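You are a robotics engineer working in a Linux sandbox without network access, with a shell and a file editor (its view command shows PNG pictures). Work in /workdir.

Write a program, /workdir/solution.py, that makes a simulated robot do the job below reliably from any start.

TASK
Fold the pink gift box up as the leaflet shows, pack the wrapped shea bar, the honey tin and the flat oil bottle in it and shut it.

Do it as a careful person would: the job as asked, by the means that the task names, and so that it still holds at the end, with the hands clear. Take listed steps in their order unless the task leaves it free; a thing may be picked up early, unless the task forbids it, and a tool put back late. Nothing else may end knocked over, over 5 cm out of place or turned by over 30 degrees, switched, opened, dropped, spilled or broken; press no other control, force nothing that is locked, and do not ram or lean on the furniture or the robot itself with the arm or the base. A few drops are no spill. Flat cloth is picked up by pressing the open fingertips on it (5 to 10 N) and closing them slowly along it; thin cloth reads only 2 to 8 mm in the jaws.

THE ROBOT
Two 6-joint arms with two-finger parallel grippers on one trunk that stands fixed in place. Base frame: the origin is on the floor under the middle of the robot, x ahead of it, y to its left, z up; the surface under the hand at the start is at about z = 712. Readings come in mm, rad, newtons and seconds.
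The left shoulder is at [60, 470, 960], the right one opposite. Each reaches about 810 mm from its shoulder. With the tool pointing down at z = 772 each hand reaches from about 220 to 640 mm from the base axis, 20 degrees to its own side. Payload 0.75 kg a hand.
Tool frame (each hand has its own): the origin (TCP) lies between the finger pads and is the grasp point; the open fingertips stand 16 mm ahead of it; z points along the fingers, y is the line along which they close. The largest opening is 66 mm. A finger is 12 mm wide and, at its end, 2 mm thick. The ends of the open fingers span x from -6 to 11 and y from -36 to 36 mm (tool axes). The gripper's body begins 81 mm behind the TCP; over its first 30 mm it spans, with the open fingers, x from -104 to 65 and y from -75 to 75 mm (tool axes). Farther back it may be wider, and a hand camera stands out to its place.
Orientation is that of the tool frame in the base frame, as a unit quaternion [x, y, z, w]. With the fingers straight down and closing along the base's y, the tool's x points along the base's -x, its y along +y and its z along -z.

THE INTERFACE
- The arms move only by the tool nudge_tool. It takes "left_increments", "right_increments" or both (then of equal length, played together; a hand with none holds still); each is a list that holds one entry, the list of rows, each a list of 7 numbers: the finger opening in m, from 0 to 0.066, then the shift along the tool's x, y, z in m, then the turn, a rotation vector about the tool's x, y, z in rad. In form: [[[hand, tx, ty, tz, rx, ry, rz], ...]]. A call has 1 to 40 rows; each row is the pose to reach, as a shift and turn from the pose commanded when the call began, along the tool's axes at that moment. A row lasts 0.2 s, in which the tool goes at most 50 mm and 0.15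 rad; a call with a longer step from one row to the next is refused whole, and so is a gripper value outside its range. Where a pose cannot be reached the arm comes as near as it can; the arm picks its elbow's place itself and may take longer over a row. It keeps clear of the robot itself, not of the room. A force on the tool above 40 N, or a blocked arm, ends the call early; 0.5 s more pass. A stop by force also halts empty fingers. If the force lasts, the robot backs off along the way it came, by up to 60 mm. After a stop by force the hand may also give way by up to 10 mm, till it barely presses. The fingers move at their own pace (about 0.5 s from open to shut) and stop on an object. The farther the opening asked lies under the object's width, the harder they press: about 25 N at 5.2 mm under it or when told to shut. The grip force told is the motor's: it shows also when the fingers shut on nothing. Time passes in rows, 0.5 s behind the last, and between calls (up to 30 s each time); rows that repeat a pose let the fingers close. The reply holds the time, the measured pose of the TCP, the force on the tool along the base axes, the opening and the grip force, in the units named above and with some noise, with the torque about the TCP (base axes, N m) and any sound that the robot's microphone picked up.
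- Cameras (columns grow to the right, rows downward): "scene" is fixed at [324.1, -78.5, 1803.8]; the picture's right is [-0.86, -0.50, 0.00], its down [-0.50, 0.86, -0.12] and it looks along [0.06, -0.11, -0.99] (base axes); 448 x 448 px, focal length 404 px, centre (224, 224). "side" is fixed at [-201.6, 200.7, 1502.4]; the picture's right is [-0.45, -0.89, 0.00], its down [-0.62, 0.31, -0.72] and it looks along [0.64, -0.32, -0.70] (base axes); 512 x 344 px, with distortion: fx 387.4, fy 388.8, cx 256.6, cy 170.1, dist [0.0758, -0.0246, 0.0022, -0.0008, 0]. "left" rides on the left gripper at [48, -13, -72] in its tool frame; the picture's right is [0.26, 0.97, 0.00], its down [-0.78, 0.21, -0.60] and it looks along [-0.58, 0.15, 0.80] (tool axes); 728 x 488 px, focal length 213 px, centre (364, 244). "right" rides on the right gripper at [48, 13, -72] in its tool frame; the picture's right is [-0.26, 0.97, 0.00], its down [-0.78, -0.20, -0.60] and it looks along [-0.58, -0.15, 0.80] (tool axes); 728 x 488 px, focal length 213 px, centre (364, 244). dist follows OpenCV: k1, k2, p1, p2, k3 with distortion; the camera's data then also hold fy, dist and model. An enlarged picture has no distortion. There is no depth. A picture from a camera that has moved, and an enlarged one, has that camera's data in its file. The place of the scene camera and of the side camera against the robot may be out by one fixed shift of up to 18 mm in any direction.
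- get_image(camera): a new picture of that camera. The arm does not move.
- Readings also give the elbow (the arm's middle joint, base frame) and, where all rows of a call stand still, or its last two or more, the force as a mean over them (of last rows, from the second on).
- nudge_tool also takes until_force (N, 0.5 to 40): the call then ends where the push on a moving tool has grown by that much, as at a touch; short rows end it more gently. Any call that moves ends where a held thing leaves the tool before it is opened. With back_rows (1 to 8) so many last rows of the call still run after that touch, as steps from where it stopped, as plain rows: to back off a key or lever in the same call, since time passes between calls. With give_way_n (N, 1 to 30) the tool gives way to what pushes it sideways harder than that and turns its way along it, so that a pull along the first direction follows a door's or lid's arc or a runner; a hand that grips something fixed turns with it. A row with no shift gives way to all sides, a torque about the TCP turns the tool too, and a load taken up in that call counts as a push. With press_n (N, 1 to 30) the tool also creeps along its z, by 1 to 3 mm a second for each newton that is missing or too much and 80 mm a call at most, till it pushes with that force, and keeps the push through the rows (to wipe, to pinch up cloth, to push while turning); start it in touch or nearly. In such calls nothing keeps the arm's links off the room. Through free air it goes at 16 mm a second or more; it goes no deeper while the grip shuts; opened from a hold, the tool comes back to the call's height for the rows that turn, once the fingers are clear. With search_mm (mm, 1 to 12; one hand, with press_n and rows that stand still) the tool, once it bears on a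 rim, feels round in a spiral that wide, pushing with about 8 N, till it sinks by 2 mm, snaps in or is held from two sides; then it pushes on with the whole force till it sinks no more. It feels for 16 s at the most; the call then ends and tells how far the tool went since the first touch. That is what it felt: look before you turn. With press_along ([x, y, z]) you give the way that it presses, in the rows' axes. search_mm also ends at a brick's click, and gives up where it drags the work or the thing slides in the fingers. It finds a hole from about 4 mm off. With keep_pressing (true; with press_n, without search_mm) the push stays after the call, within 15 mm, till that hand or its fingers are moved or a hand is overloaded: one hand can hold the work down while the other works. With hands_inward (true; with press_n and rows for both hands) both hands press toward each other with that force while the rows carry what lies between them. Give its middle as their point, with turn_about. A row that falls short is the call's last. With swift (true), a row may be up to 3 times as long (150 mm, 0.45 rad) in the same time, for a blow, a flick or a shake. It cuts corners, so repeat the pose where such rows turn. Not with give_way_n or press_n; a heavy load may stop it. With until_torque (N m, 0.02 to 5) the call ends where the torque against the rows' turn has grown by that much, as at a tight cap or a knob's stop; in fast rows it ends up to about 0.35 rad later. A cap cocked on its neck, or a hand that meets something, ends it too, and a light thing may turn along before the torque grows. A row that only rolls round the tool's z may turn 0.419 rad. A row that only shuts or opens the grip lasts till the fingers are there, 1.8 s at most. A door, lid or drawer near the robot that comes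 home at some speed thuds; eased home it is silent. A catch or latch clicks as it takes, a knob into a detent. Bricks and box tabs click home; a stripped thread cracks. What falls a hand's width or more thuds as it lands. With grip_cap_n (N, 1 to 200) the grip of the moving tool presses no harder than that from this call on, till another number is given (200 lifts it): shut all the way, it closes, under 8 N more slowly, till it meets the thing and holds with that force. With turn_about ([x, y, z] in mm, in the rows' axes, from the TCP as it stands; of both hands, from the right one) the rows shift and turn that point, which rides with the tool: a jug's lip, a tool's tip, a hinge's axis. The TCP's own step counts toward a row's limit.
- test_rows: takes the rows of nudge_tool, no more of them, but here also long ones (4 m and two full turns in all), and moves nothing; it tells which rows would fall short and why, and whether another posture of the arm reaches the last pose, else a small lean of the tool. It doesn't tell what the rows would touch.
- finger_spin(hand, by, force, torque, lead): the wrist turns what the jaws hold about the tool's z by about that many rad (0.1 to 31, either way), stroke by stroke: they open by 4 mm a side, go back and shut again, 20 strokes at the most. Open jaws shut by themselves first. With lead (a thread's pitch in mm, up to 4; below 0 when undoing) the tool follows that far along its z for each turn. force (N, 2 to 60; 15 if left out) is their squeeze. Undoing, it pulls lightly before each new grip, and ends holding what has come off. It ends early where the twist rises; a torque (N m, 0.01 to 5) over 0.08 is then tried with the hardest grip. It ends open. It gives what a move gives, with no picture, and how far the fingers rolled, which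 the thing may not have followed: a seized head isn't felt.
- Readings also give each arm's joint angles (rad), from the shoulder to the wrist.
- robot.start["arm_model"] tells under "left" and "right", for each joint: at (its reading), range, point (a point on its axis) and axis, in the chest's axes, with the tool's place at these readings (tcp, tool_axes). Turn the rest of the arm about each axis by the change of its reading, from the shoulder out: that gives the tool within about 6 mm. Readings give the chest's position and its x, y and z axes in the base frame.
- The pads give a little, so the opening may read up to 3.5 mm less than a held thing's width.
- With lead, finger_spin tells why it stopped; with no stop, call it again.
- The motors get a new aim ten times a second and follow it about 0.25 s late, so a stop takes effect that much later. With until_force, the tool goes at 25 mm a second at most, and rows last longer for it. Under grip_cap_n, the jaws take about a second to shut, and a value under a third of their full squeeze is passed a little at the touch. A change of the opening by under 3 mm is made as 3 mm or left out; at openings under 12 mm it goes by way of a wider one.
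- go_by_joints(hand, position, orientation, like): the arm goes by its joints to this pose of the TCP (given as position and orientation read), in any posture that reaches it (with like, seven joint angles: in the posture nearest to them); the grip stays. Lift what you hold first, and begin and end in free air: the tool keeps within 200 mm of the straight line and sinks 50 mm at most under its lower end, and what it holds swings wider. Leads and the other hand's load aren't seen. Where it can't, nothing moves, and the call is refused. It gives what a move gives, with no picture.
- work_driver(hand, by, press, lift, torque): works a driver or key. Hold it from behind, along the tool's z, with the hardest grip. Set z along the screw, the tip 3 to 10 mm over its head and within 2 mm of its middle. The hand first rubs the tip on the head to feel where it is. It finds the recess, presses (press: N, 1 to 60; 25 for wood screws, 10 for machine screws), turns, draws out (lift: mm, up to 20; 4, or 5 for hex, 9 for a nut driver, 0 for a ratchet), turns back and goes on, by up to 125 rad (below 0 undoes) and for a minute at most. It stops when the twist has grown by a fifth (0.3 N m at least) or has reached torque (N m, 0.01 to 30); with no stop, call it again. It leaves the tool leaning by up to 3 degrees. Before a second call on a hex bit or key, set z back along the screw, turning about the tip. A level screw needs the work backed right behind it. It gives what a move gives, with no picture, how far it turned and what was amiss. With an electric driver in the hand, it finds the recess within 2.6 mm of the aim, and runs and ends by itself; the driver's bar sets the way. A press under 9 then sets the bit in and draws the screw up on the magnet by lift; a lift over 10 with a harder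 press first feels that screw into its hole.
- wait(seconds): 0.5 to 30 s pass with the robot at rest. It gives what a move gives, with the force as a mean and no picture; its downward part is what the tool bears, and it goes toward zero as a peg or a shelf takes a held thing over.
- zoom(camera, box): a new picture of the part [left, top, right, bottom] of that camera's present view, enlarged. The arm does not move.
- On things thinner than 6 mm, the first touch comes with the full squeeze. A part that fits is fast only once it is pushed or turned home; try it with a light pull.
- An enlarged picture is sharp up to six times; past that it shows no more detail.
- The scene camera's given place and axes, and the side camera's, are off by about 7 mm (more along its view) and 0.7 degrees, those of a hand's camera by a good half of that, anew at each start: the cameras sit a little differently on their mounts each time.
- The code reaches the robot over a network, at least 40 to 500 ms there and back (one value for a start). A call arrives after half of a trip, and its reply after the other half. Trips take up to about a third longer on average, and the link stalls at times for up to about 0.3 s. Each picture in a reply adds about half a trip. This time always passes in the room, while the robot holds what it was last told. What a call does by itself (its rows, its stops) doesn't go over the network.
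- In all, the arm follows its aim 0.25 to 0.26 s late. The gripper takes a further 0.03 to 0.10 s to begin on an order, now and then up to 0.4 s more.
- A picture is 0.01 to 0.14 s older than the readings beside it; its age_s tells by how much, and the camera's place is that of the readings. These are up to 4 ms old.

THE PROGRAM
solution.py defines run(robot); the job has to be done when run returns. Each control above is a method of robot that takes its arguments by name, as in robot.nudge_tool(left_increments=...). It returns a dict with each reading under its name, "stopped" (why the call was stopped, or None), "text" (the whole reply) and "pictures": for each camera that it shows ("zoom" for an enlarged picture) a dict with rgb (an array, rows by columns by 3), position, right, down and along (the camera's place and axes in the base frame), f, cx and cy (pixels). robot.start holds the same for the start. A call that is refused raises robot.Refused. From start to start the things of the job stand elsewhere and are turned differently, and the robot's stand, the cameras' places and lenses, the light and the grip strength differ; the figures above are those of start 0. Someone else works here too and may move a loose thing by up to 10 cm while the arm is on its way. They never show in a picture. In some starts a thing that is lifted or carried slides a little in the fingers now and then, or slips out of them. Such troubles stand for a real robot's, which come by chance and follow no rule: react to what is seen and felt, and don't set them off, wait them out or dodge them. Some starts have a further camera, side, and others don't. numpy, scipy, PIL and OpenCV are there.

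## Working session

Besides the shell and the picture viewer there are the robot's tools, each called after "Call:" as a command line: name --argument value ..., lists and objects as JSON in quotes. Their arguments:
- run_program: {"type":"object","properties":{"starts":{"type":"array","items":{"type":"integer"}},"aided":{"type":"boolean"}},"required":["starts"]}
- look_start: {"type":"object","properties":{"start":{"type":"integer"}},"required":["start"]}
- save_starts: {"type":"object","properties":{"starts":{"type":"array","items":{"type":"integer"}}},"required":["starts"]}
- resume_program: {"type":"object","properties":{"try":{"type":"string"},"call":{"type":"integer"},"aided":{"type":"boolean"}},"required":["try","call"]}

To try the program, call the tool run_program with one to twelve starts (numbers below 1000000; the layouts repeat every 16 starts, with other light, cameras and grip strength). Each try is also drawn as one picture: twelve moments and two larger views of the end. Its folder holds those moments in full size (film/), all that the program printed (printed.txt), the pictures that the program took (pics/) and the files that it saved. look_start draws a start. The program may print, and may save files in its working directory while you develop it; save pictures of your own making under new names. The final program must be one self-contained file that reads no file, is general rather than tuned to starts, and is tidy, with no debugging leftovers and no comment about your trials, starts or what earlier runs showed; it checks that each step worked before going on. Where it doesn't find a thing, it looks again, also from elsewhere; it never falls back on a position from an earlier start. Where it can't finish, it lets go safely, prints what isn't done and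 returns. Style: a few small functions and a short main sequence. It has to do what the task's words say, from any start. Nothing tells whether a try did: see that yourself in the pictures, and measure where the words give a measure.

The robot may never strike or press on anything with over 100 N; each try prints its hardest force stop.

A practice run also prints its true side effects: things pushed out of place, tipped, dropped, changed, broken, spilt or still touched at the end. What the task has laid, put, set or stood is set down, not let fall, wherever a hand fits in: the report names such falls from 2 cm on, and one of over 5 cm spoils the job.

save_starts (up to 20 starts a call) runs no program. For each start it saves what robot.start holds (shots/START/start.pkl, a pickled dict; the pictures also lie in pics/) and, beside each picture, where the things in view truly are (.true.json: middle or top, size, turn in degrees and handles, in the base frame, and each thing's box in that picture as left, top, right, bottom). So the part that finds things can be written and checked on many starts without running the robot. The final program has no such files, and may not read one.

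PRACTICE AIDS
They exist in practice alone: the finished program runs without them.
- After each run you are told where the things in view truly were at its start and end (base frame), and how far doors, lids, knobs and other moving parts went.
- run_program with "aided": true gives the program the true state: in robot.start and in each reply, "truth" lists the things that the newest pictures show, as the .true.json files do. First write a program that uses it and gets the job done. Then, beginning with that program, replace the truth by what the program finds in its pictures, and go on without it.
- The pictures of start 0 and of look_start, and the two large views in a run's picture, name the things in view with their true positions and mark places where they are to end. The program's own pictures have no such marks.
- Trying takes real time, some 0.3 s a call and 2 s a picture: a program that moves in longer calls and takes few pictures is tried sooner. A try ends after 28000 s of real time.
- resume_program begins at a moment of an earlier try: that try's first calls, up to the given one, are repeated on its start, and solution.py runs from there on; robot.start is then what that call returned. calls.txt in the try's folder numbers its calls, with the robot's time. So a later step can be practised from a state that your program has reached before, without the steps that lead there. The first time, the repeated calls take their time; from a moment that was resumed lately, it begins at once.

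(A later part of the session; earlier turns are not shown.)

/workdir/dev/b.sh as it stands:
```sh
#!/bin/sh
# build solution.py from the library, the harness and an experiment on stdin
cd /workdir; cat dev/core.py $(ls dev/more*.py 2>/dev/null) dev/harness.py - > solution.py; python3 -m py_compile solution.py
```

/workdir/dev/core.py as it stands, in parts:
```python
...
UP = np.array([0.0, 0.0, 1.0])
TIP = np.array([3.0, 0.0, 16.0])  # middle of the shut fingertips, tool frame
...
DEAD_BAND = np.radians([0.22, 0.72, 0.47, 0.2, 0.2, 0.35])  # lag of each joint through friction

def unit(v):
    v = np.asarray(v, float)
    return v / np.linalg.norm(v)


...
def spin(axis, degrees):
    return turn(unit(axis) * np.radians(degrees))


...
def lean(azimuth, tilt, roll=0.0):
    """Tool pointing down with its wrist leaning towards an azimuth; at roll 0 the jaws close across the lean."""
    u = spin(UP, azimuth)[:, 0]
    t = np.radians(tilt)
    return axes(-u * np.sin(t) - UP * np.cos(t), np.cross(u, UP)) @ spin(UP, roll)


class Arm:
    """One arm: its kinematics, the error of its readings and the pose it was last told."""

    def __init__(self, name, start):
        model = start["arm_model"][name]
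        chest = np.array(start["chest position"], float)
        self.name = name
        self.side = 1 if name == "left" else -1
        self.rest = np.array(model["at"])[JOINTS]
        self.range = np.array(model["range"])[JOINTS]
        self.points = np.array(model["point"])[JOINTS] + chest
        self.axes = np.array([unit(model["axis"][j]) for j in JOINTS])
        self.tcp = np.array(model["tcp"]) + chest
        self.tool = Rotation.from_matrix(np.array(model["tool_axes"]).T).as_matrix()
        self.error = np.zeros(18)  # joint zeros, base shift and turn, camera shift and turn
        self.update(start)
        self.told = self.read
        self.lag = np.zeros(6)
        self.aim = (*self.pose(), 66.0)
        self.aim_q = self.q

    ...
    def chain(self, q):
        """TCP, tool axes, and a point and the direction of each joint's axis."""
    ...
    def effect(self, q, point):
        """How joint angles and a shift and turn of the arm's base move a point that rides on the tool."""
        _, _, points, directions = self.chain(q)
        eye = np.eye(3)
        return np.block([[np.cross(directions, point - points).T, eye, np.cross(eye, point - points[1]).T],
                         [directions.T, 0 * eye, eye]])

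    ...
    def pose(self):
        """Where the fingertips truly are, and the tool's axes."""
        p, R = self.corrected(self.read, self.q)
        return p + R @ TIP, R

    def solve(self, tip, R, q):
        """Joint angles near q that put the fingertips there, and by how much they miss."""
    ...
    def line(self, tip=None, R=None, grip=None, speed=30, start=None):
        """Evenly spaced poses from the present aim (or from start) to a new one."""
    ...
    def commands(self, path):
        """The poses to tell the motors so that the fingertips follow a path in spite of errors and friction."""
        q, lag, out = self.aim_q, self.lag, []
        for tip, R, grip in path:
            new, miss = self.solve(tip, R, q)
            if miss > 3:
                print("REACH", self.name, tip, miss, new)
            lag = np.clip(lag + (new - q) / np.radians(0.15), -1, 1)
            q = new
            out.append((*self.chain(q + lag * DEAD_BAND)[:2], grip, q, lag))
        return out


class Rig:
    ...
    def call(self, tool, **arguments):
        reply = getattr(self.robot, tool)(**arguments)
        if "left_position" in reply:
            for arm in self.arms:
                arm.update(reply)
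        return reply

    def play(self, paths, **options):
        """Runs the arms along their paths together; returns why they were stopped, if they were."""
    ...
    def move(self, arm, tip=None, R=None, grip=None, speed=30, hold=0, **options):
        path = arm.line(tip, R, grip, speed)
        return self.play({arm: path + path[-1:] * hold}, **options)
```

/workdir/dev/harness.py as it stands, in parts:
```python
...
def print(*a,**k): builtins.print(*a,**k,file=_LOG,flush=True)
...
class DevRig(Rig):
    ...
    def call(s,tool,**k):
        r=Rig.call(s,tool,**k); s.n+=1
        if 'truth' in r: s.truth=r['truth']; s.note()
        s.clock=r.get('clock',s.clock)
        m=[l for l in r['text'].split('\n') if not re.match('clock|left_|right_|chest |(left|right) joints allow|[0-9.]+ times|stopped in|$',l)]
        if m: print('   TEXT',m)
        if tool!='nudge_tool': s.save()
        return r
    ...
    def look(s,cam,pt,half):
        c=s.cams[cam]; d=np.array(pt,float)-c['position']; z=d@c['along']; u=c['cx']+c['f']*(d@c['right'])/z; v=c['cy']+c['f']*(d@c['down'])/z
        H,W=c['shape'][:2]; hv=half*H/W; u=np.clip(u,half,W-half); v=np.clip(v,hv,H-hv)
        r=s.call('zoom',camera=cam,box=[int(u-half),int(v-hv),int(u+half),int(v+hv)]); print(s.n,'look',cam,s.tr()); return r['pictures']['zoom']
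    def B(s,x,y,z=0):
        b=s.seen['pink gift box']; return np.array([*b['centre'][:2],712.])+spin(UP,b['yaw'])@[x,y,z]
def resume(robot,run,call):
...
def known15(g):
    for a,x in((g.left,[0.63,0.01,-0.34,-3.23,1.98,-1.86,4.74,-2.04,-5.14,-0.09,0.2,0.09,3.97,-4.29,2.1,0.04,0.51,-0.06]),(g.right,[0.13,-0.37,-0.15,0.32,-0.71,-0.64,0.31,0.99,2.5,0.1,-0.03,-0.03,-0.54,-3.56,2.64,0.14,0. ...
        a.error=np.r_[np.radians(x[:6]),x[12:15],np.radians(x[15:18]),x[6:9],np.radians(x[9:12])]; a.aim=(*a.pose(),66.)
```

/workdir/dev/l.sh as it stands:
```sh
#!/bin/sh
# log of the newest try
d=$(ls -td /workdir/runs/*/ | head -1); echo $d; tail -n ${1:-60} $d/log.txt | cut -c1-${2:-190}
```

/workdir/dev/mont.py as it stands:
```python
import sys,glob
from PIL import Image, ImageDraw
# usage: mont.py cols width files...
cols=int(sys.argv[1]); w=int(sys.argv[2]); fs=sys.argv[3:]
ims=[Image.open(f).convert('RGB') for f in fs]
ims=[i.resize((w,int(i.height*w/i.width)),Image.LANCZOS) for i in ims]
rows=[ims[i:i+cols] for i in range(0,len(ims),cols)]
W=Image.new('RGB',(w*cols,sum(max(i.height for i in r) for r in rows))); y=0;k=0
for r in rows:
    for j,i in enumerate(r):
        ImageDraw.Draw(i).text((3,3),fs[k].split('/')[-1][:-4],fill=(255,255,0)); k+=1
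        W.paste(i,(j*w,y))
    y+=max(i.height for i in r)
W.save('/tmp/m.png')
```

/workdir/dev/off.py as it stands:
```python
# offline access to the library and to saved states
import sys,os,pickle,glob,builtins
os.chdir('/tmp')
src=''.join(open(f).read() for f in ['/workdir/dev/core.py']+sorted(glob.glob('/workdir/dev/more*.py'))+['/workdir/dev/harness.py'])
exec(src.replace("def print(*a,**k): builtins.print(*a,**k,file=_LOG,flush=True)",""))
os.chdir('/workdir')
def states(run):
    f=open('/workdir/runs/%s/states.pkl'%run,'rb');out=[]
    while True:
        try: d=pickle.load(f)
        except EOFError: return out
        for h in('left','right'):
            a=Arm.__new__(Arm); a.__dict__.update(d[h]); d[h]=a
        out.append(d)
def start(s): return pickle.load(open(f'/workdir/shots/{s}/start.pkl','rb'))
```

```bash
cd /workdir; grep -v '^[0-9]* [RL] ' runs/009_start15/log.txt | cut -c1-600; python3 - <<'E'
exec(open('/workdir/dev/off.py').read())
np.set_printoptions(precision=2)
S=states('009_start15');T=[]
for d in S:
    a=d['right'];p=a.pose()[0]; a.error=a.error*0
    qc,_=a.solve(a.told[0]+a.told[1]@TIP,a.told[1],a.q); qm,_=a.solve(a.read[0]+a.read[1]@TIP,a.read[1],a.q)
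    J=a.effect(qm,a.read[0])[:,:6]; tau=-J[:3].T@a.force/1000
    if 8<d['n']<62: print(d['n'],np.round(p-[0,0,712],1),np.degrees(qc-qm)[[0,1,2,4]],tau[[0,1,2,4]],a.force)
E
```

```text
z 730
   TEXT ["right hand would fall short: row 11, 12, 13, 14, 15, 16, 17, 18, 19, 20 (row 11: the arm would meet the robot's body; short by 9.0 mm and 0.0 rad; no clear posture reaches the last pose from here)"]
z 760
   TEXT ["right hand would fall short: row 15, 16, 17, 18, 19, 20 (row 15: the arm would meet the robot's body; short by 13.0 mm and 0.0 rad; no clear posture reaches the last pose from here)"]
z 800
   TEXT ["right hand would fall short: row 16, 17, 18, 19, 20 (row 16: the arm would meet the robot's body; short by 13.0 mm and 0.0 rad; no clear posture reaches the last pose from here)"]
z 840
   TEXT ["right hand would fall short: row 16, 17, 18, 19, 20 (row 16: the arm would meet the robot's body; short by 4.0 mm and 0.0 rad; no clear posture reaches the last pose from here)"]
z 880
   TEXT ['every row is in reach']
   TEXT ["right hand would fall short: row 9, 10, 11, 12, 13 (row 9: the arm would meet the robot's body; short by 11.0 mm and 0.0 rad; no clear posture reaches the last pose from here; it does with the tool turned by [-0.122, 0.209, 0.087] rad about the base axes)"]
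   TEXT ['stops so far: 1, the hardest at 48 N']
   TEXT ['stops so far: 2, the hardest at 65 N']
   TEXT ['stops so far: 3, the hardest at 65 N']
   TEXT ['stops so far: 4, the hardest at 65 N']
   TEXT ['stops so far: 5, the hardest at 65 N']
   TEXT ['stops so far: 6, the hardest at 65 N']
   TEXT ['stops so far: 7, the hardest at 65 N']
REACH right [ 272. -400.  698.] 16.534790249154057 [ 0.2  0.4  2.6  1.7  0.2 -3.1]
REACH right [ 272. -400.  698.] 16.53479024915483 [ 0.2  0.4  2.6  1.7  0.2 -3.1]
REACH right [ 272. -400.  698.] 16.53479024915259 [ 0.2  0.4  2.6  1.7  0.2 -3.1]
   TEXT ['stops so far: 8, the hardest at 65 N']
REACH right [ 280. -400.  698.] 57.093534468891015 [ 0.2  0.4  2.6  1.9  0.2 -3.1]
REACH right [ 280. -400.  698.] 57.09353446889421 [ 0.2  0.4  2.6  1.9  0.2 -3.1]
REACH right [ 280. -400.  698.] 57.09353446889092 [ 0.2  0.4  2.6  1.9  0.2 -3.1]
9 [548.7 -60.6   8.5] [-0.14  0.19  0.02 -0.85] [-0.49 -0.64 -1.57 -1.05] [-5.2 -3.3  1.2]
10 [550.7 -59.3   7. ] [-0.1   0.18  0.47 -0.94] [-0.6   1.74 -0.07 -0.69] [-4.5 -2.5  4.6]
11 [551.2 -58.9   7.1] [-0.11  0.4   0.36 -0.83] [ 0.02  1.88  0.07 -0.55] [-3.7 -3.1  4.7]
12 [552.1 -57.8   7.2] [-0.12  0.56  0.35 -0.65] [ 0.07  3.34  0.7  -0.53] [-4.3 -3.7  7.3]
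13 [552.5 -57.2   7. ] [-0.11  0.63  0.57 -0.95] [-0.13  3.14  0.64 -0.54] [-4.3 -3.3  6.9]
14 [553.4 -56.7   7. ] [-0.11  0.79  0.6  -0.87] [-0.03  4.4   0.88 -0.75] [-6.  -4.9  9.7]
15 [554.2 -55.8   6.8] [-0.08  0.84  0.77 -0.93] [-0.26  5.1   1.41 -0.59] [-5.6 -4.1 10.5]
16 [554.8 -55.4   6.8] [-0.1   1.03  0.76 -0.95] [-0.49  5.95  1.73 -0.65] [-6.4 -4.3 12.1]
17 [556.4 -54.1   7.1] [-0.12  1.11  1.26 -1.24] [ 0.61  6.77  2.05 -0.55] [-6.  -6.2 13.6]
18 [557.2 -53.9   6.7] [-0.1   1.41  1.1  -1.17] [-0.54  7.66  2.69 -0.47] [-6.4 -4.2 14.7]
19 [559.5 -51.7   6.9] [-0.13  1.56  1.46 -1.1 ] [ 0.15  8.36  2.95 -0.42] [-6.4 -5.6 16. ]
20 [561.  -50.8   6.8] [-0.32  1.63  1.38 -0.98] [-0.02  8.44  2.69 -0.7 ] [-7.9 -6.5 16.7]
21 [562.5 -49.1   7. ] [-0.6   1.78  1.12 -0.9 ] [-0.59  7.97  2.64 -0.68] [-7.7 -5.2 15.6]
22 [559.6 -51.9   7.2] [ 0.27  0.4   1.82 -0.45] [0.87 5.23 4.3  1.73] [6.7 3.8 5.4]
23 [554.3 -55.4   7.2] [ 0.59  0.58  1.5  -0.17] [0.81 5.38 4.32 1.65] [6.2 3.5 5.9]
24 [556.9 -52.8   6.9] [-0.14  2.13  0.27 -0.28] [-0.6   8.36  2.63 -0.73] [-8.2 -5.6 16.6]
25 [561.6 -48.8   6.7] [ 0.72  1.81  0.99 -0.57] [ 1.59  8.72  3.17 -0.22] [-5.2 -7.5 16.5]
26 [558.7 -51.1   7.1] [-0.27  0.55  1.34  0.08] [-0.42  6.6   5.06  1.71] [5.6 5.5 7.5]
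27 [556.1 -53.9   7.2] [-0.85  0.42  1.7   0.05] [-1.01  6.45  4.96  1.58] [4.9 6.1 7.4]
28 [558.6 -52.1   6.7] [ 0.25  1.75  1.09 -0.54] [-0.39  9.51  3.36 -0.52] [-7.7 -5.6 18.2]
29 [557.7 -52.9   7. ] [ 0.22 -0.23  1.99 -0.09] [0.5  5.1  4.24 1.68] [6.4 4.3 5.2]
30 [555.5 -54.5   7. ] [ 0.21 -0.32  1.47  0.12] [0.37 3.29 3.1  1.36] [5.6 3.9 2.7]
31 [553.4 -55.8   7. ] [ 0.21 -0.62  1.42 -0.12] [0.9  2.98 2.84 1.32] [5.7 2.9 2.4]
32 [551.4 -56.9   7.3] [ 0.25 -0.95  1.48 -0.49] [0.54 1.62 2.09 1.15] [5.3 3.3 0.3]
33 [548.3 -58.7   7.1] [ 0.18 -1.3   1.13 -0.44] [0.81 1.   1.79 1.14] [ 5.6  3.  -0.7]
34 [547.6 -59.2 112.6] [ 0.24 -1.62 -0.09 -0.22] [ 0.37 -1.25 -0.6   0.  ] [ 0.8 -0.1 -2.1]
35 [ 279.5 -395.1  121.3] [-0.46 -0.41  0.37  0.32] [-0.08  0.12  0.64  0.32] [ 1.5  0.9 -0.3]
36 [ 278.1 -396.    13.1] [-0.49  1.04 -0.58 -0.33] [ 0.17 -0.14 -0.87 -0.31] [-1.7 -1.4  1.3]
37 [ 280.2 -396.     7.9] [-0.53  0.59 -0.31 -0.31] [ 0.03  0.1  -0.68 -0.31] [-1.6 -0.7  2.1]
38 [ 281.2 -395.6    5.8] [-0.59  0.53 -0.2  -0.21] [ 0.06  0.23 -0.26 -0.13] [-0.7 -0.5  1.8]
39 [ 281.1 -395.9    3.7] [-0.6   0.5  -0.16 -0.3 ] [ 0.03  0.29 -0.14 -0.1 ] [-0.5 -0.3  1.8]
40 [ 281.3 -396.     2.6] [-0.49  0.71 -0.11 -0.64] [ 0.62  2.04 -1.41 -0.71] [-3.9 -4.2 13.6]
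41 [ 281.4 -396.1    2.5] [-0.33  1.19 -0.18 -1.07] [ 0.84  3.31 -1.88 -1.02] [-5.6 -5.8 21.1]
42 [ 281.5 -396.1    2.4] [-0.11  1.69 -0.33 -1.37] [ 1.05  5.9  -2.28 -1.49] [-8.1 -7.6 35.1]
43 [ 283.4 -395.9    2.7] [0. 0. 0. 0.] [0.06 0.2  0.39 0.16] [0.8 0.  0.1]
44 [ 283.2 -395.9    2.6] [0. 0. 0. 0.] [-0.61  1.19  0.08 -0.41] [-1.3  2.3  5.8]
45 [ 283.2 -396.1    2.8] [0. 0. 0. 0.] [-0.14  1.   -0.29 -0.31] [-1.5  0.1  5.7]
46 [ 283.3 -396.5    2.8] [0. 0. 0. 0.] [-0.19  1.33  0.68 -0.06] [0.4 1.  5.1]
47 [ 283.6 -396.4    3. ] [0. 0. 0. 0.] [-0.23  1.24  0.31 -0.21] [-0.4  0.9  5.5]
48 [ 284.1 -396.6    2.9] [0. 0. 0. 0.] [-0.33  0.9   0.68 -0.13] [0.6 1.7 2.9]
49 [ 284.3 -396.6    2.9] [0. 0. 0. 0.] [-0.35  0.46 -0.07 -0.33] [-0.8  1.3  2.5]
50 [ 283.1 -397.3    2.9] [0. 0. 0. 0.] [-0.25  1.44  0.37 -0.38] [-0.4  1.   6.4]
```

```bash
cd /workdir; python3 - <<'E'
s=open('dev/core.py').read()
s=s.replace('''

def unit(v):''','''STIFFNESS = 1000 * np.array([70, 265, 210, 78, 55, 10])  # of each joint, N mm per rad


def unit(v):''',1)
s=s.replace('''        self.lag = np.zeros(6)
''','''        self.lag = np.zeros(6)
        self.push = np.zeros(3)  # force that the fingertips are to exert
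''',1)
s=s.replace('''            lag = np.clip(lag + (new - q) / np.radians(0.15), -1, 1)
            q = new
            out.append((*self.chain(q + lag * DEAD_BAND)[:2], grip, q, lag))
''','''            strain = self.effect(new, tip)[:3, :6].T @ self.push / STIFFNESS
            lag = np.clip(lag + (new + strain - q - self.strain) / np.radians(0.15), -1, 1)
            q, self.strain = new, strain
            out.append((*self.chain(q + strain + lag * DEAD_BAND)[:2], grip, q, lag))
''')
s=s.replace('''        self.aim = (*self.pose(), 66.0)''','''        self.strain = np.zeros(6)
        self.aim = (*self.pose(), 66.0)''')
s=s.replace('''class Arm:''','''def swung(pose, point, axis, degrees, grip=None):
    """A pose turned about a line."""
    R = spin(axis, degrees)
    return point + R @ (pose[0] - point), R @ pose[1], pose[2] if grip is None else grip


class Arm:''')
open('dev/core.py','w').write(s)
E
dev/b.sh <<'E'
def run(robot):
    g=DevRig(robot); known15(g); L,R=g.arms; B=g.B
    g.move(L,[300,330,950])
    ey=unit(B(0,1)-B(0,0)); ex=unit(B(1,0)-B(0,0))
    RR=spin(ey,2)@lean(-92,25)
    print(RR@[0,1,0],ex)
    g.move(R,B(107,0,60),RR,66)
    g.move(R,B(107,0,12))
    g.move(R,B(107,0,5),speed=5)
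    R.push=np.array([0,0,-6.]); g.move(R,hold=2)
    g.look('scene',[380,-90,713],70); g.call('get_image',camera='right')
    g.move(R,grip=60,hold=3)
    g.move(R,grip=56,hold=3)
    g.call('get_image',camera='right')
    a0=R.aim; piv=B(79,0,3)
    for deg,w in((4,56),(8,56),(12,56),(16,53),(20,53),(20,50),(20,40),(20,30)):
        g.play({R:[swung(a0,piv,-ey,deg,w)]*2})
        if deg==12: g.call('get_image',camera='right')
    g.call('get_image',camera='right')
    g.look('scene',[380,-90,713],70)
E
```

```text
(no output)
```

Call:
run_program --starts '[15]' --aided true

```text
start 15: the program ran to its end; ended at 30 s after 21 calls; force stops 0; side effects: kit box is still touched; picture: runs/010_start15/film.png
truly, at the start (base frame, mm): pink gift box middle [432.0, -93.0, 713.0], turned 178.0 degrees; wrapped shea bar middle [586.0, 116.0, 722.0], turned -154.0 degrees; pink gift box inside top [432.0, -94.0, 715.0], turned 178.0 degrees; honey tin middle [274.0, 125.0, 722.0], turned -2.0 degrees; flat oil bottle middle [470.0, 131.0, 721.0], turned 162.0 degrees; pink gift box right side middle [321.0, -88.0, 713.0], turned to 0.0 degrees (shut 90.0, open 0.0); pink gift box right front ear middle [325.0, 9.0, 713.0], turned to -0.0 degrees (shut 90.0, open 0.0); pink gift box right back ear middle [317.0, -183.0, 713.0], turned to 0.0 degrees (shut 90.0, open 0.0); pink gift box front wall middle [436.0, 3.0, 713.0], turned to -0.0 degrees (shut 90.0, open 0.0); pink gift box back wall middle [428.0, -188.0, 713.0], turned to -0.0 degrees (shut 90.0, open 0.0); pink gift box wall top middle [437.0, 30.0, 713.0], turned to -0.0 degrees (shut 90.0, open 0.0); pink gift box inner wall middle [438.0, 57.0, 713.0], turned to 0.0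 degrees (shut 90.0, open 0.0); pink gift box right lid wing middle [324.0, -278.0, 713.0], turned to 0.0 degrees (shut 90.0, open 0.0); pink gift box left side middle [542.0, -97.0, 713.0], turned to 0.0 degrees (shut 90.0, open 0.0); blue dish middle [396.0, 270.0, 719.0], turned 0.0 degrees; pink gift box lid middle [424.0, -279.0, 713.0], turned to -0.0 degrees (shut 90.0, open 0.0)
truly, at the end (base frame, mm): pink gift box middle [426.0, -91.0, 713.0], turned 178.0 degrees; wrapped shea bar middle [586.0, 116.0, 722.0], turned -154.0 degrees; pink gift box inside top [426.0, -93.0, 715.0], turned 178.0 degrees; honey tin middle [274.0, 125.0, 722.0], turned -2.0 degrees; flat oil bottle middle [470.0, 131.0, 721.0], turned 162.0 degrees; pink gift box right side middle [315.0, -88.0, 714.0], turned to 0.1 degrees (shut 90.0, open 0.0); pink gift box right back ear middle [313.0, -183.0, 714.0], turned to 0.1 degrees (shut 90.0, open 0.0); pink gift box right front ear middle [318.0, 10.0, 714.0], turned to 0.0 degrees (shut 90.0, open 0.0); pink gift box back wall middle [423.0, -187.0, 714.0], turned to 0.0 degrees (shut 90.0, open 0.0); pink gift box front wall middle [428.0, 5.0, 714.0], turned to 0.1 degrees (shut 90.0, open 0.0); pink gift box wall top middle [429.0, 32.0, 714.0], turned to -0.0 degrees (shut 90.0, open 0.0); pink gift box inner wall middle [430.0, 59.0, 714.0], turned to -0.0 degrees (shut 90.0, open 0.0); pink gift box right lid wing middle [320.0, -277.0, 714.0], turned to 0.0 degrees (shut 90.0, open 0.0); pink gift box left side middle [536.0, -94.0, 714.0], turned to 0.0 degrees (shut 90.0, open 0.0); pink gift box lid middle [421.0, -277.0, 714.0], turned to -0.0 degrees (shut 90.0, open 0.0); pink gift box left back ear middle [533.0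, -189.0, 714.0], turned to 0.1 degrees (shut 90.0, open 0.0)
truly, parts that move: pink gift box right side turns from 90 (shut) to 0 (open) degrees: 0 at the start, 0 to 10.4 on the way, 0.1 at the end; pink gift box right front ear turns from 90 (shut) to 0 (open) degrees: -0 at the start, -0 to -0 on the way, 0 at the end; pink gift box right back ear turns from 90 (shut) to 0 (open) degrees: 0 at the start, 0 to 0.1 on the way, 0.1 at the end; pink gift box front wall turns from 90 (shut) to 0 (open) degrees: -0 at the start, -0 to 0.1 on the way, 0.1 at the end; pink gift box back wall turns from 90 (shut) to 0 (open) degrees: -0 at the start, -0 to 0.1 on the way, 0 at the end; pink gift box wall top turns from 90 (shut) to 0 (open) degrees: -0 at the start, -0 to -0 on the way, -0 at the end; pink gift box inner wall turns from 90 (shut) to 0 (open) degrees: 0 at the start, 0 to 0 on the way, -0 at the end; pink gift box right lid wing turns from 90 (shut) to 0 (open) degrees: 0 at the start, 0 to 0 on the way, 0 at the end
```

```bash
cd /workdir; dev/l.sh; python3 dev/mont.py 2 600 $(ls runs/010*/pics/*right.png | tail -n 4)
```

```text
/workdir/runs/010_start15/
1 L 2s [ 146.  -417.5  239.4] e [-0.6  0.7  1.4] F [ 1 -2  1] w 65.9 (432 -93 713 y178 t0)  
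[-1.  0. -0.] [-1.  0.  0.]
2 R 6s [107.9   0.5  59.1] e [ 0.9  0.5 -0.9] F [0 1 0] w 65.9 (432 -93 713 y178 t0)  
3 R 8s [107.    1.1  12.6] e [-0.   1.1  0.6] F [-2 -2  1] w 65.9 (432 -93 713 y178 t0)  
4 R 9s [105.4   0.3   6.5] e [-1.6 -0.7  1.5] F [-1 -2  4] w 65.9 (432 -92 713 y178 t0)  
5 R 10s [105.2   0.3   6.3] e [-1.7 -0.7  1.3] F [0 2 8] w 65.9 (432 -92 713 y178 t0)  
6 look scene (432 -92 713 y178 t0) 
   TEXT ['taken']
8 R 14s [103.3   0.2   6.3] e [-1.6 -0.8  1.3] F [ 1  0 12] w 60.8 (430 -92 713 y178 t0)  
9 R 16s [105.3   0.3   6.1] e [-0.6 -0.6  1.1] F [ 0  0 10] w 57.7 (431 -92 713 y178 t0) RS=0 
   TEXT ['taken']
11 R 18s [105.1   0.1   8. ] e [-0.6 -0.9  1.2] F [-2 -4 11] w 57.7 (431 -92 713 y178 t0) RS=5 
12 R 19s [104.3  -0.5  10.2] e [-1.1 -1.5  1.4] F [-4 -6 13] w 57.3 (431 -92 713 y178 t0) RS=10 
13 R 21s [103.1  -0.3  12.1] e [-1.8 -1.3  1.5] F [-2 -3 12] w 55.4 (431 -92 713 y178 t0)  
   TEXT ['taken']
15 R 23s [101.6  -0.3  13.9] e [-2.8 -1.2  1.5] F [-2 -3 10] w 52.3 (431 -92 713 y178 t0)  
16 R 24s [100.8  -0.6  15.8] e [-2.9 -1.6  1.7] F [-2 -3 10] w 51.9 (431 -92 713 y178 t0)  
17 R 26s [99.2 -0.5 15.2] e [-3.5 -1.4  1.1] F [-1 -1  9] w 48.8 (430 -92 713 y178 t0)  
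18 R 27s [96.   0.6 14.2] e [-3.6 -1.2  0.1] F [ 0 -2  6] w 39.4 (427 -91 713 y178 t0)  
19 R 29s [95.3  0.8 12.7] e [-3.4 -1.  -1.4] F [1 0 4] w 30.4 (426 -91 713 y178 t0)  
   TEXT ['taken']
21 look scene (426 -91 713 y178 t0) 
```

View /tmp/m.png

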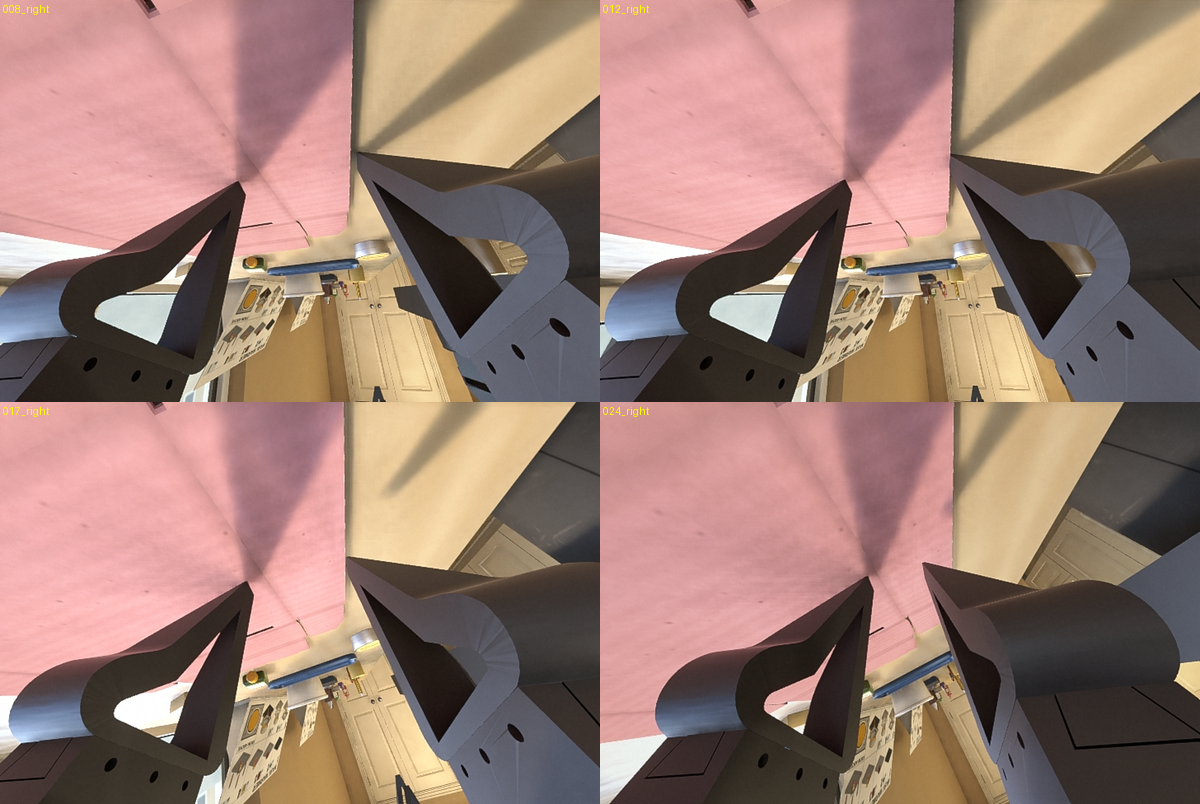

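```bash
cd /workdir; sed -i "s/|stopped in|/|taken|stopped in|/" dev/harness.py; dev/b.sh <<'E'
def run(robot):
    g=resume(robot,'010_start15',9); L,R=g.arms; B=g.B
    ey=unit(B(0,1)-B(0,0)); ex=unit(B(1,0)-B(0,0))
    a0=R.aim; piv=B(79,0,3)
    for deg,w in((4,53),(7,50),(10,47),(12,44),(14,40),(14,30),(14,20),(14,10),(14,0)):
        g.play({R:[swung(a0,piv,-ey,deg,w)]*2})
    g.call('get_image',camera='right')
    g.look('scene',[380,-90,713],70)
E
```

```text
(no output)
```

Call:
resume_program --try "010_start15" --call 9 --aided true

```text
start 15: the program ran to its end; ended at 31 s after 11 calls; force stops 0; side effects: kit box right side is still touched; picture: runs/011_start15/film.png
truly, at the start (base frame, mm): pink gift box middle [432.0, -93.0, 713.0], turned 178.0 degrees; wrapped shea bar middle [586.0, 116.0, 722.0], turned -154.0 degrees; pink gift box inside top [432.0, -94.0, 715.0], turned 178.0 degrees; honey tin middle [274.0, 125.0, 722.0], turned -2.0 degrees; flat oil bottle middle [470.0, 131.0, 721.0], turned 162.0 degrees; pink gift box right side middle [321.0, -88.0, 713.0], turned to 0.0 degrees (shut 90.0, open 0.0); pink gift box right front ear middle [325.0, 9.0, 713.0], turned to -0.0 degrees (shut 90.0, open 0.0); pink gift box right back ear middle [317.0, -183.0, 713.0], turned to 0.0 degrees (shut 90.0, open 0.0); pink gift box front wall middle [436.0, 3.0, 713.0], turned to -0.0 degrees (shut 90.0, open 0.0); pink gift box back wall middle [428.0, -188.0, 713.0], turned to -0.0 degrees (shut 90.0, open 0.0); pink gift box wall top middle [437.0, 30.0, 713.0], turned to -0.0 degrees (shut 90.0, open 0.0); pink gift box inner wall middle [438.0, 57.0, 713.0], turned to 0.0 degrees (shut 90.0, open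 0.0); pink gift box right lid wing middle [324.0, -278.0, 713.0], turned to 0.0 degrees (shut 90.0, open 0.0); pink gift box left side middle [542.0, -97.0, 713.0], turned to 0.0 degrees (shut 90.0, open 0.0); blue dish middle [396.0, 270.0, 719.0], turned 0.0 degrees; pink gift box lid middle [424.0, -279.0, 713.0], turned to -0.0 degrees (shut 90.0, open 0.0)
truly, at the end (base frame, mm): pink gift box middle [423.0, -91.0, 713.0], turned 178.0 degrees; wrapped shea bar middle [586.0, 116.0, 722.0], turned -154.0 degrees; pink gift box inside top [423.0, -93.0, 715.0], turned 178.0 degrees; honey tin middle [274.0, 125.0, 722.0], turned -2.0 degrees; flat oil bottle middle [470.0, 131.0, 721.0], turned 162.0 degrees; pink gift box right side middle [313.0, -88.0, 713.0], turned to 0.0 degrees (shut 90.0, open 0.0); pink gift box right back ear middle [310.0, -183.0, 714.0], turned to 0.1 degrees (shut 90.0, open 0.0); pink gift box right front ear middle [316.0, 9.0, 714.0], turned to 0.0 degrees (shut 90.0, open 0.0); pink gift box back wall middle [421.0, -187.0, 713.0], turned to 0.0 degrees (shut 90.0, open 0.0); pink gift box front wall middle [426.0, 4.0, 714.0], turned to 0.0 degrees (shut 90.0, open 0.0); pink gift box wall top middle [427.0, 32.0, 714.0], turned to -0.0 degrees (shut 90.0, open 0.0); pink gift box inner wall middle [428.0, 59.0, 714.0], turned to -0.0 degrees (shut 90.0, open 0.0); pink gift box right lid wing middle [318.0, -277.0, 714.0], turned to 0.0 degrees (shut 90.0, open 0.0); pink gift box left side middle [534.0, -95.0, 714.0], turned to 0.0 degrees (shut 90.0, open 0.0); pink gift box lid middle [418.0, -277.0, 714.0], turned to -0.0 degrees (shut 90.0, open 0.0); pink gift box left back ear middle [531.0, -190.0, 714.0], turned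 to 0.1 degrees (shut 90.0, open 0.0)
truly, parts that move: pink gift box right side turns from 90 (shut) to 0 (open) degrees: 0 at the start, 0 to 8.2 on the way, 0 at the end; pink gift box right front ear turns from 90 (shut) to 0 (open) degrees: -0 at the start, -0 to -0 on the way, 0 at the end; pink gift box right back ear turns from 90 (shut) to 0 (open) degrees: 0 at the start, 0 to 0.1 on the way, 0.1 at the end; pink gift box front wall turns from 90 (shut) to 0 (open) degrees: -0 at the start, -0 to 0.1 on the way, 0 at the end; pink gift box back wall turns from 90 (shut) to 0 (open) degrees: -0 at the start, -0 to 0.1 on the way, 0 at the end; pink gift box wall top turns from 90 (shut) to 0 (open) degrees: -0 at the start, -0 to -0 on the way, -0 at the end; pink gift box inner wall turns from 90 (shut) to 0 (open) degrees: 0 at the start, 0 to 0 on the way, -0 at the end; pink gift box right lid wing turns from 90 (shut) to 0 (open) degrees: 0 at the start, 0 to 0 on the way, 0 at the end
```

```bash
cd /workdir; dev/l.sh
```

```text
/workdir/runs/011_start15/
10 R 17s [106.   -0.5   8.1] e [ 0.2 -1.4  1.3] F [-4 -5 13] w 55.0 (431 -92 713 y178 t0) RS=5 
11 R 18s [107.6   1.    9.5] e [ 1.1 -1.9  1.2] F [-5 -4 11] w 51.5 (432 -92 713 y177 t0) RS=8 
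12 R 20s [108.2   0.4  10.6] e [ 1.  -2.5  1. ] F [-3 -2  9] w 46.4 (433 -92 713 y177 t0)  
13 R 21s [107.    0.7  11.3] e [ 0.1 -2.2  0.7] F [-4 -3 11] w 42.9 (433 -92 713 y177 t0)  
14 R 23s [104.8   0.5  11.6] e [-0.9 -2.3  0.2] F [-2 -2  9] w 39.8 (432 -92 713 y177 t0)  
15 R 24s [101.7  -0.7  10.7] e [-1.  -1.6 -0.7] F [0 0 5] w 29.6 (429 -92 713 y178 t0)  
16 R 26s [99.5 -0.4  9.8] e [-1.2 -1.2 -1.7] F [-2 -2  7] w 19.5 (427 -92 713 y178 t0)  
17 R 28s [97.5  1.8  9. ] e [-1.2  0.1 -2.5] F [-1 -1  4] w 10.5 (425 -91 713 y178 t0)  
18 R 29s [95.2  1.8  7.8] e [-1.4  0.1 -3.7] F [1 0 5] w 0.0 (423 -91 713 y178 t0)  
20 look scene (423 -91 713 y178 t0) 
```

```bash
cd /workdir; dev/b.sh <<'E'
def run(robot):
    g=resume(robot,'010_start15',5); L,R=g.arms; B=g.B
    ey=unit(B(0,1)-B(0,0)); ex=unit(B(1,0)-B(0,0))
    RR=R.aim[1]
    for top,w0,w1,n in((20,58,51,3),(35,58,50,4),(48,57,50,6)):
        a0=R.aim; piv=B(78,0,3)
        path=[(a0[0],a0[1],w0)]*2+[swung(a0,piv,-ey,top*t,w0+(w1-w0)*t) for t in np.arange(1,n+1)/n] if top/n<8.4 else [(a0[0],a0[1],w0)]*2+[swung(a0,piv,-ey,top*t,w0+(w1-w0)*t) for t in np.arange(1,n+2)/(n+1)]
        g.play({R:path})
        g.call('get_image',camera='right')
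        g.move(R,grip=66,hold=2)
        R.push=np.zeros(3); g.move(R,R.aim[0]+[0,0,15])
        g.look('scene',[380,-90,713],70)
        if g.now['pink gift box right side']['now']>4: break
        g.move(R,B(106,0,20),RR,66)
        g.move(R,B(106,0,5),speed=5)
        R.push=np.array([0,0,-6.]); g.move(R,hold=2)
E
```

```text
(no output)
```

Call:
resume_program --try "010_start15" --call 5 --aided true

```text
start 15: the program ran to its end; ended at 51 s after 24 calls; force stops 0; side effects: kit box is still touched; picture: runs/012_start15/film.png
truly, at the start (base frame, mm): pink gift box middle [432.0, -93.0, 713.0], turned 178.0 degrees; wrapped shea bar middle [586.0, 116.0, 722.0], turned -154.0 degrees; pink gift box inside top [432.0, -94.0, 715.0], turned 178.0 degrees; honey tin middle [274.0, 125.0, 722.0], turned -2.0 degrees; flat oil bottle middle [470.0, 131.0, 721.0], turned 162.0 degrees; pink gift box right side middle [321.0, -88.0, 713.0], turned to 0.0 degrees (shut 90.0, open 0.0); pink gift box right front ear middle [325.0, 9.0, 713.0], turned to -0.0 degrees (shut 90.0, open 0.0); pink gift box right back ear middle [317.0, -183.0, 713.0], turned to 0.0 degrees (shut 90.0, open 0.0); pink gift box front wall middle [436.0, 3.0, 713.0], turned to -0.0 degrees (shut 90.0, open 0.0); pink gift box back wall middle [428.0, -188.0, 713.0], turned to -0.0 degrees (shut 90.0, open 0.0); pink gift box wall top middle [437.0, 30.0, 713.0], turned to -0.0 degrees (shut 90.0, open 0.0); pink gift box inner wall middle [438.0, 57.0, 713.0], turned to 0.0 degrees (shut 90.0, open 0.0); pink gift box right lid wing middle [324.0, -278.0, 713.0], turned to 0.0 degrees (shut 90.0, open 0.0); pink gift box left side middle [542.0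, -97.0, 713.0], turned to 0.0 degrees (shut 90.0, open 0.0); blue dish middle [396.0, 270.0, 719.0], turned 0.0 degrees; pink gift box lid middle [424.0, -279.0, 713.0], turned to -0.0 degrees (shut 90.0, open 0.0)
truly, at the end (base frame, mm): pink gift box middle [442.0, -94.0, 713.0], turned 177.0 degrees; wrapped shea bar middle [586.0, 116.0, 722.0], turned -154.0 degrees; pink gift box inside top [442.0, -96.0, 715.0], turned 177.0 degrees; honey tin middle [274.0, 125.0, 722.0], turned -2.0 degrees; flat oil bottle middle [470.0, 131.0, 721.0], turned 162.0 degrees; pink gift box right side middle [331.0, -89.0, 714.0], turned to 0.1 degrees (shut 90.0, open 0.0); pink gift box right back ear middle [327.0, -184.0, 714.0], turned to 0.4 degrees (shut 90.0, open 0.0); pink gift box right front ear middle [336.0, 8.0, 714.0], turned to 0.2 degrees (shut 90.0, open 0.0); pink gift box front wall middle [446.0, 2.0, 714.0], turned to 0.4 degrees (shut 90.0, open 0.0); pink gift box back wall middle [437.0, -190.0, 713.0], turned to 0.0 degrees (shut 90.0, open 0.0); pink gift box wall top middle [447.0, 29.0, 714.0], turned to -0.0 degrees (shut 90.0, open 0.0); pink gift box inner wall middle [449.0, 56.0, 714.0], turned to -0.0 degrees (shut 90.0, open 0.0); pink gift box right lid wing middle [333.0, -279.0, 714.0], turned to 0.1 degrees (shut 90.0, open 0.0); pink gift box lid middle [433.0, -280.0, 714.0], turned to 0.0 degrees (shut 90.0, open 0.0); pink gift box left side middle [552.0, -99.0, 714.0], turned to 0.1 degrees (shut 90.0, open 0.0); pink gift box left back ear middle [548.0, -194.0, 714.0], turned to 0.2 degrees (shut 90.0, open 0.0)
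truly, parts that move: pink gift box right side turns from 90 (shut) to 0 (open) degrees: 0 at the start, 0 to 0.5 on the way, 0.1 at the end; pink gift box right front ear turns from 90 (shut) to 0 (open) degrees: -0 at the start, -0 to 0.2 on the way, 0.2 at the end; pink gift box right back ear turns from 90 (shut) to 0 (open) degrees: 0 at the start, 0 to 0.4 on the way, 0.4 at the end; pink gift box front wall turns from 90 (shut) to 0 (open) degrees: -0 at the start, -0 to 0.4 on the way, 0.4 at the end; pink gift box back wall turns from 90 (shut) to 0 (open) degrees: -0 at the start, -0.9 to 0.1 on the way, 0 at the end; pink gift box wall top turns from 90 (shut) to 0 (open) degrees: -0 at the start, -0 to -0 on the way, -0 at the end; pink gift box inner wall turns from 90 (shut) to 0 (open) degrees: 0 at the start, 0 to 0 on the way, -0 at the end; pink gift box right lid wing turns from 90 (shut) to 0 (open) degrees: 0 at the start, 0 to 0.1 on the way, 0.1 at the end
```

```bash
cd /workdir; dev/l.sh
```

```text
/workdir/runs/012_start15/
6 R 12s [103.9   0.4  15.5] e [-0.6 -2.4  0.7] F [-2 -2 10] w 51.1 (432 -92 713 y177 t0)  
8 R 16s [110.3   0.9  18.1] e [ 1.9 -4.1  3.3] F [-2  0  4] w 65.5 (436 -90 713 y177 t0)  
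9 R 17s [107.2   1.8  28.9] e [-1.3 -2.2 -0.9] F [ 1  1 -3] w 65.9 (436 -91 713 y177 t0)  
10 look scene (436 -91 713 y177 t0) 
11 R 20s [106.2   0.5  19.1] e [ 0.2  0.5 -0.9] F [ 1  2 -3] w 65.9 (436 -91 713 y177 t0)  
12 R 22s [104.9  -1.5   6.1] e [-2.  -2.5  1.1] F [-1 -2  3] w 65.9 (437 -90 713 y177 t0)  
13 R 23s [104.9  -2.6   6.1] e [-2.1 -2.6  1.1] F [3 4 7] w 65.5 (437 -91 713 y177 t0)  
14 R 26s [96.9 -2.1 21.6] e [-1.7 -1.9  0.3] F [-1 -3  7] w 49.9 (435 -91 713 y177 t0)  
16 R 29s [103.5  -1.9  26.1] e [-0.  -4.   4.8] F [-2 -1  5] w 65.5 (440 -89 713 y177 t0)  
17 R 30s [103.5  -0.3  34.6] e [ 0.  -2.4 -1.7] F [ 2  2 -2] w 65.9 (440 -89 713 y177 t0)  
18 look scene (440 -89 713 y177 t0) 
19 R 33s [106.9  -0.7  18.7] e [ 0.9 -0.7 -1.3] F [ 3  2 -2] w 65.9 (440 -89 713 y177 t0)  
20 R 35s [105.5  -3.2   6.3] e [-0.5 -3.2  1.3] F [-1 -2  4] w 65.9 (440 -89 713 y177 t0)  
21 R 36s [105.6  -2.8   6.2] e [-0.4 -2.8  1.2] F [2 4 9] w 65.9 (440 -89 713 y177 t0)  
22 R 40s [92.7 -2.9 24.6] e [-1.5 -2.6 -0.6] F [-2 -3  8] w 48.4 (439 -89 713 y177 t0)  
24 R 43s [97.4 -2.5 30.5] e [ 0.3 -4.4  5.3] F [-4 -2  7] w 65.1 (442 -87 713 y177 t0)  
25 R 44s [98.5 -2.8 38.2] e [ 3.1 -0.6 -2. ] F [ 4  2 -3] w 65.9 (440 -91 720 y177 t2) BW=0 
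26 look scene (439 -91 720 y177 t2) BW=0
27 R 47s [110.5  -3.3  19.7] e [ 1.4 -0.5 -0.3] F [ 2  2 -3] w 65.9 (442 -94 714 y177 t0)  
28 R 49s [104.9  -2.7   6.6] e [-1.1 -2.7  1.6] F [-1 -1  0] w 65.9 (442 -94 714 y177 t0)  
29 R 51s [104.7  -2.6   6.2] e [-1.3 -2.6  1.2] F [1 2 9] w 65.9 (442 -94 713 y177 t0)  
```

```bash
cd /workdir; dev/b.sh <<'E'
def run(robot):
    g=DevRig(robot); known15(g); L,R=g.arms; B=g.B
    ey=unit(B(0,1)-B(0,0)); ex=unit(B(1,0)-B(0,0))
    g.move(R,[300,-200,850],lean(-92,10),0)
    g.move(L,B(-10,-50,40),lean(90,35),0); g.move(L,B(-10,-50,8),speed=10)
    L.push=np.array([0,0,-12.]); g.move(L,hold=2)
    g.look('scene',[380,-90,713],70)
    for out,along in((0,10),(-10,10),(12,10),(25,10)):
        print('variant',out,along)
        RR=spin(ey,out)@lean(-92,along); z=8.5*np.sin(np.radians(along))+2*abs(np.sin(np.radians(out)))+.5
        g.move(R,B(142,30,25),RR); g.move(R,B(142,30,z),speed=5)
        R.push=-2*UP; g.move(R,hold=1)
        g.move(R,B(136,30,z),speed=3)
        R.push=-2*UP-5*ex; g.move(R,B(135,30,z),speed=3,hold=1)
        R.push=-6*ex; g.move(R,B(135,30,z+4),speed=2)
        g.move(R,B(134,30,z+8),speed=2)
        g.move(R,B(131,30,z+14),speed=3)
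        if g.now['pink gift box right side']['now']>4: break
        R.push=0*UP; g.move(R,B(145,30,25))
    g.call('get_image',camera='right')
E
```

```text
(no output)
```

Call:
run_program --starts '[15]' --aided true

```text
start 15: the program ran to its end; ended at 70 s after 42 calls; force stops 0; side effects: kit box is still touched; picture: runs/013_start15/film.png
truly, at the start (base frame, mm): pink gift box middle [432.0, -93.0, 713.0], turned 178.0 degrees; wrapped shea bar middle [586.0, 116.0, 722.0], turned -154.0 degrees; pink gift box inside top [432.0, -94.0, 715.0], turned 178.0 degrees; honey tin middle [274.0, 125.0, 722.0], turned -2.0 degrees; flat oil bottle middle [470.0, 131.0, 721.0], turned 162.0 degrees; pink gift box right side middle [321.0, -88.0, 713.0], turned to 0.0 degrees (shut 90.0, open 0.0); pink gift box right front ear middle [325.0, 9.0, 713.0], turned to -0.0 degrees (shut 90.0, open 0.0); pink gift box right back ear middle [317.0, -183.0, 713.0], turned to 0.0 degrees (shut 90.0, open 0.0); pink gift box front wall middle [436.0, 3.0, 713.0], turned to -0.0 degrees (shut 90.0, open 0.0); pink gift box back wall middle [428.0, -188.0, 713.0], turned to -0.0 degrees (shut 90.0, open 0.0); pink gift box wall top middle [437.0, 30.0, 713.0], turned to -0.0 degrees (shut 90.0, open 0.0); pink gift box inner wall middle [438.0, 57.0, 713.0], turned to 0.0 degrees (shut 90.0, open 0.0); pink gift box right lid wing middle [324.0, -278.0, 713.0], turned to 0.0 degrees (shut 90.0, open 0.0); pink gift box left side middle [542.0, -97.0, 713.0], turned to 0.0 degrees (shut 90.0, open 0.0); blue dish middle [396.0, 270.0, 719.0], turned 0.0 degrees; pink gift box lid middle [424.0, -279.0, 713.0], turned to -0.0 degrees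 (shut 90.0, open 0.0)
truly, at the end (base frame, mm): pink gift box middle [446.0, -89.0, 713.0], turned -175.0 degrees; wrapped shea bar middle [586.0, 116.0, 722.0], turned -154.0 degrees; pink gift box inside top [446.0, -91.0, 715.0], turned -175.0 degrees; honey tin middle [274.0, 125.0, 722.0], turned -2.0 degrees; flat oil bottle middle [470.0, 131.0, 721.0], turned 162.0 degrees; pink gift box front wall middle [438.0, 6.0, 714.0], turned to 0.1 degrees (shut 90.0, open 0.0); pink gift box right side middle [336.0, -99.0, 714.0], turned to 0.1 degrees (shut 90.0, open 0.0); pink gift box wall top middle [436.0, 33.0, 714.0], turned to 0.0 degrees (shut 90.0, open 0.0); pink gift box right back ear middle [344.0, -194.0, 714.0], turned to 0.2 degrees (shut 90.0, open 0.0); pink gift box inner wall middle [433.0, 60.0, 714.0], turned to -0.0 degrees (shut 90.0, open 0.0); pink gift box left front ear middle [548.0, 17.0, 714.0], turned to 0.1 degrees (shut 90.0, open 0.0); pink gift box left side middle [556.0, -80.0, 714.0], turned to 0.1 degrees (shut 90.0, open 0.0); pink gift box right front ear middle [328.0, -2.0, 714.0], turned to 0.1 degrees (shut 90.0, open 0.0); pink gift box back wall middle [454.0, -185.0, 713.0], turned to 0.0 degrees (shut 90.0, open 0.0); pink gift box right lid wing middle [362.0, -286.0, 714.0], turned to 0.0 degrees (shut 90.0, open 0.0); pink gift box left back ear middle [564.0, -175.0, 714.0], turned to 0.2 degrees (shut 90.0, open 0.0)
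truly, parts that move: pink gift box right side turns from 90 (shut) to 0 (open) degrees: 0 at the start, 0 to 1.3 on the way, 0.1 at the end; pink gift box right front ear turns from 90 (shut) to 0 (open) degrees: -0 at the start, -0 to 0.1 on the way, 0.1 at the end; pink gift box right back ear turns from 90 (shut) to 0 (open) degrees: 0 at the start, 0 to 0.2 on the way, 0.2 at the end; pink gift box front wall turns from 90 (shut) to 0 (open) degrees: -0 at the start, -0 to 0.1 on the way, 0.1 at the end; pink gift box back wall turns from 90 (shut) to 0 (open) degrees: -0 at the start, -0 to 0.1 on the way, 0 at the end; pink gift box wall top turns from 90 (shut) to 0 (open) degrees: -0 at the start, -0 to -0 on the way, 0 at the end; pink gift box inner wall turns from 90 (shut) to 0 (open) degrees: 0 at the start, 0 to 0 on the way, -0 at the end; pink gift box right lid wing turns from 90 (shut) to 0 (open) degrees: 0 at the start, 0 to 0 on the way, 0 at the end
```

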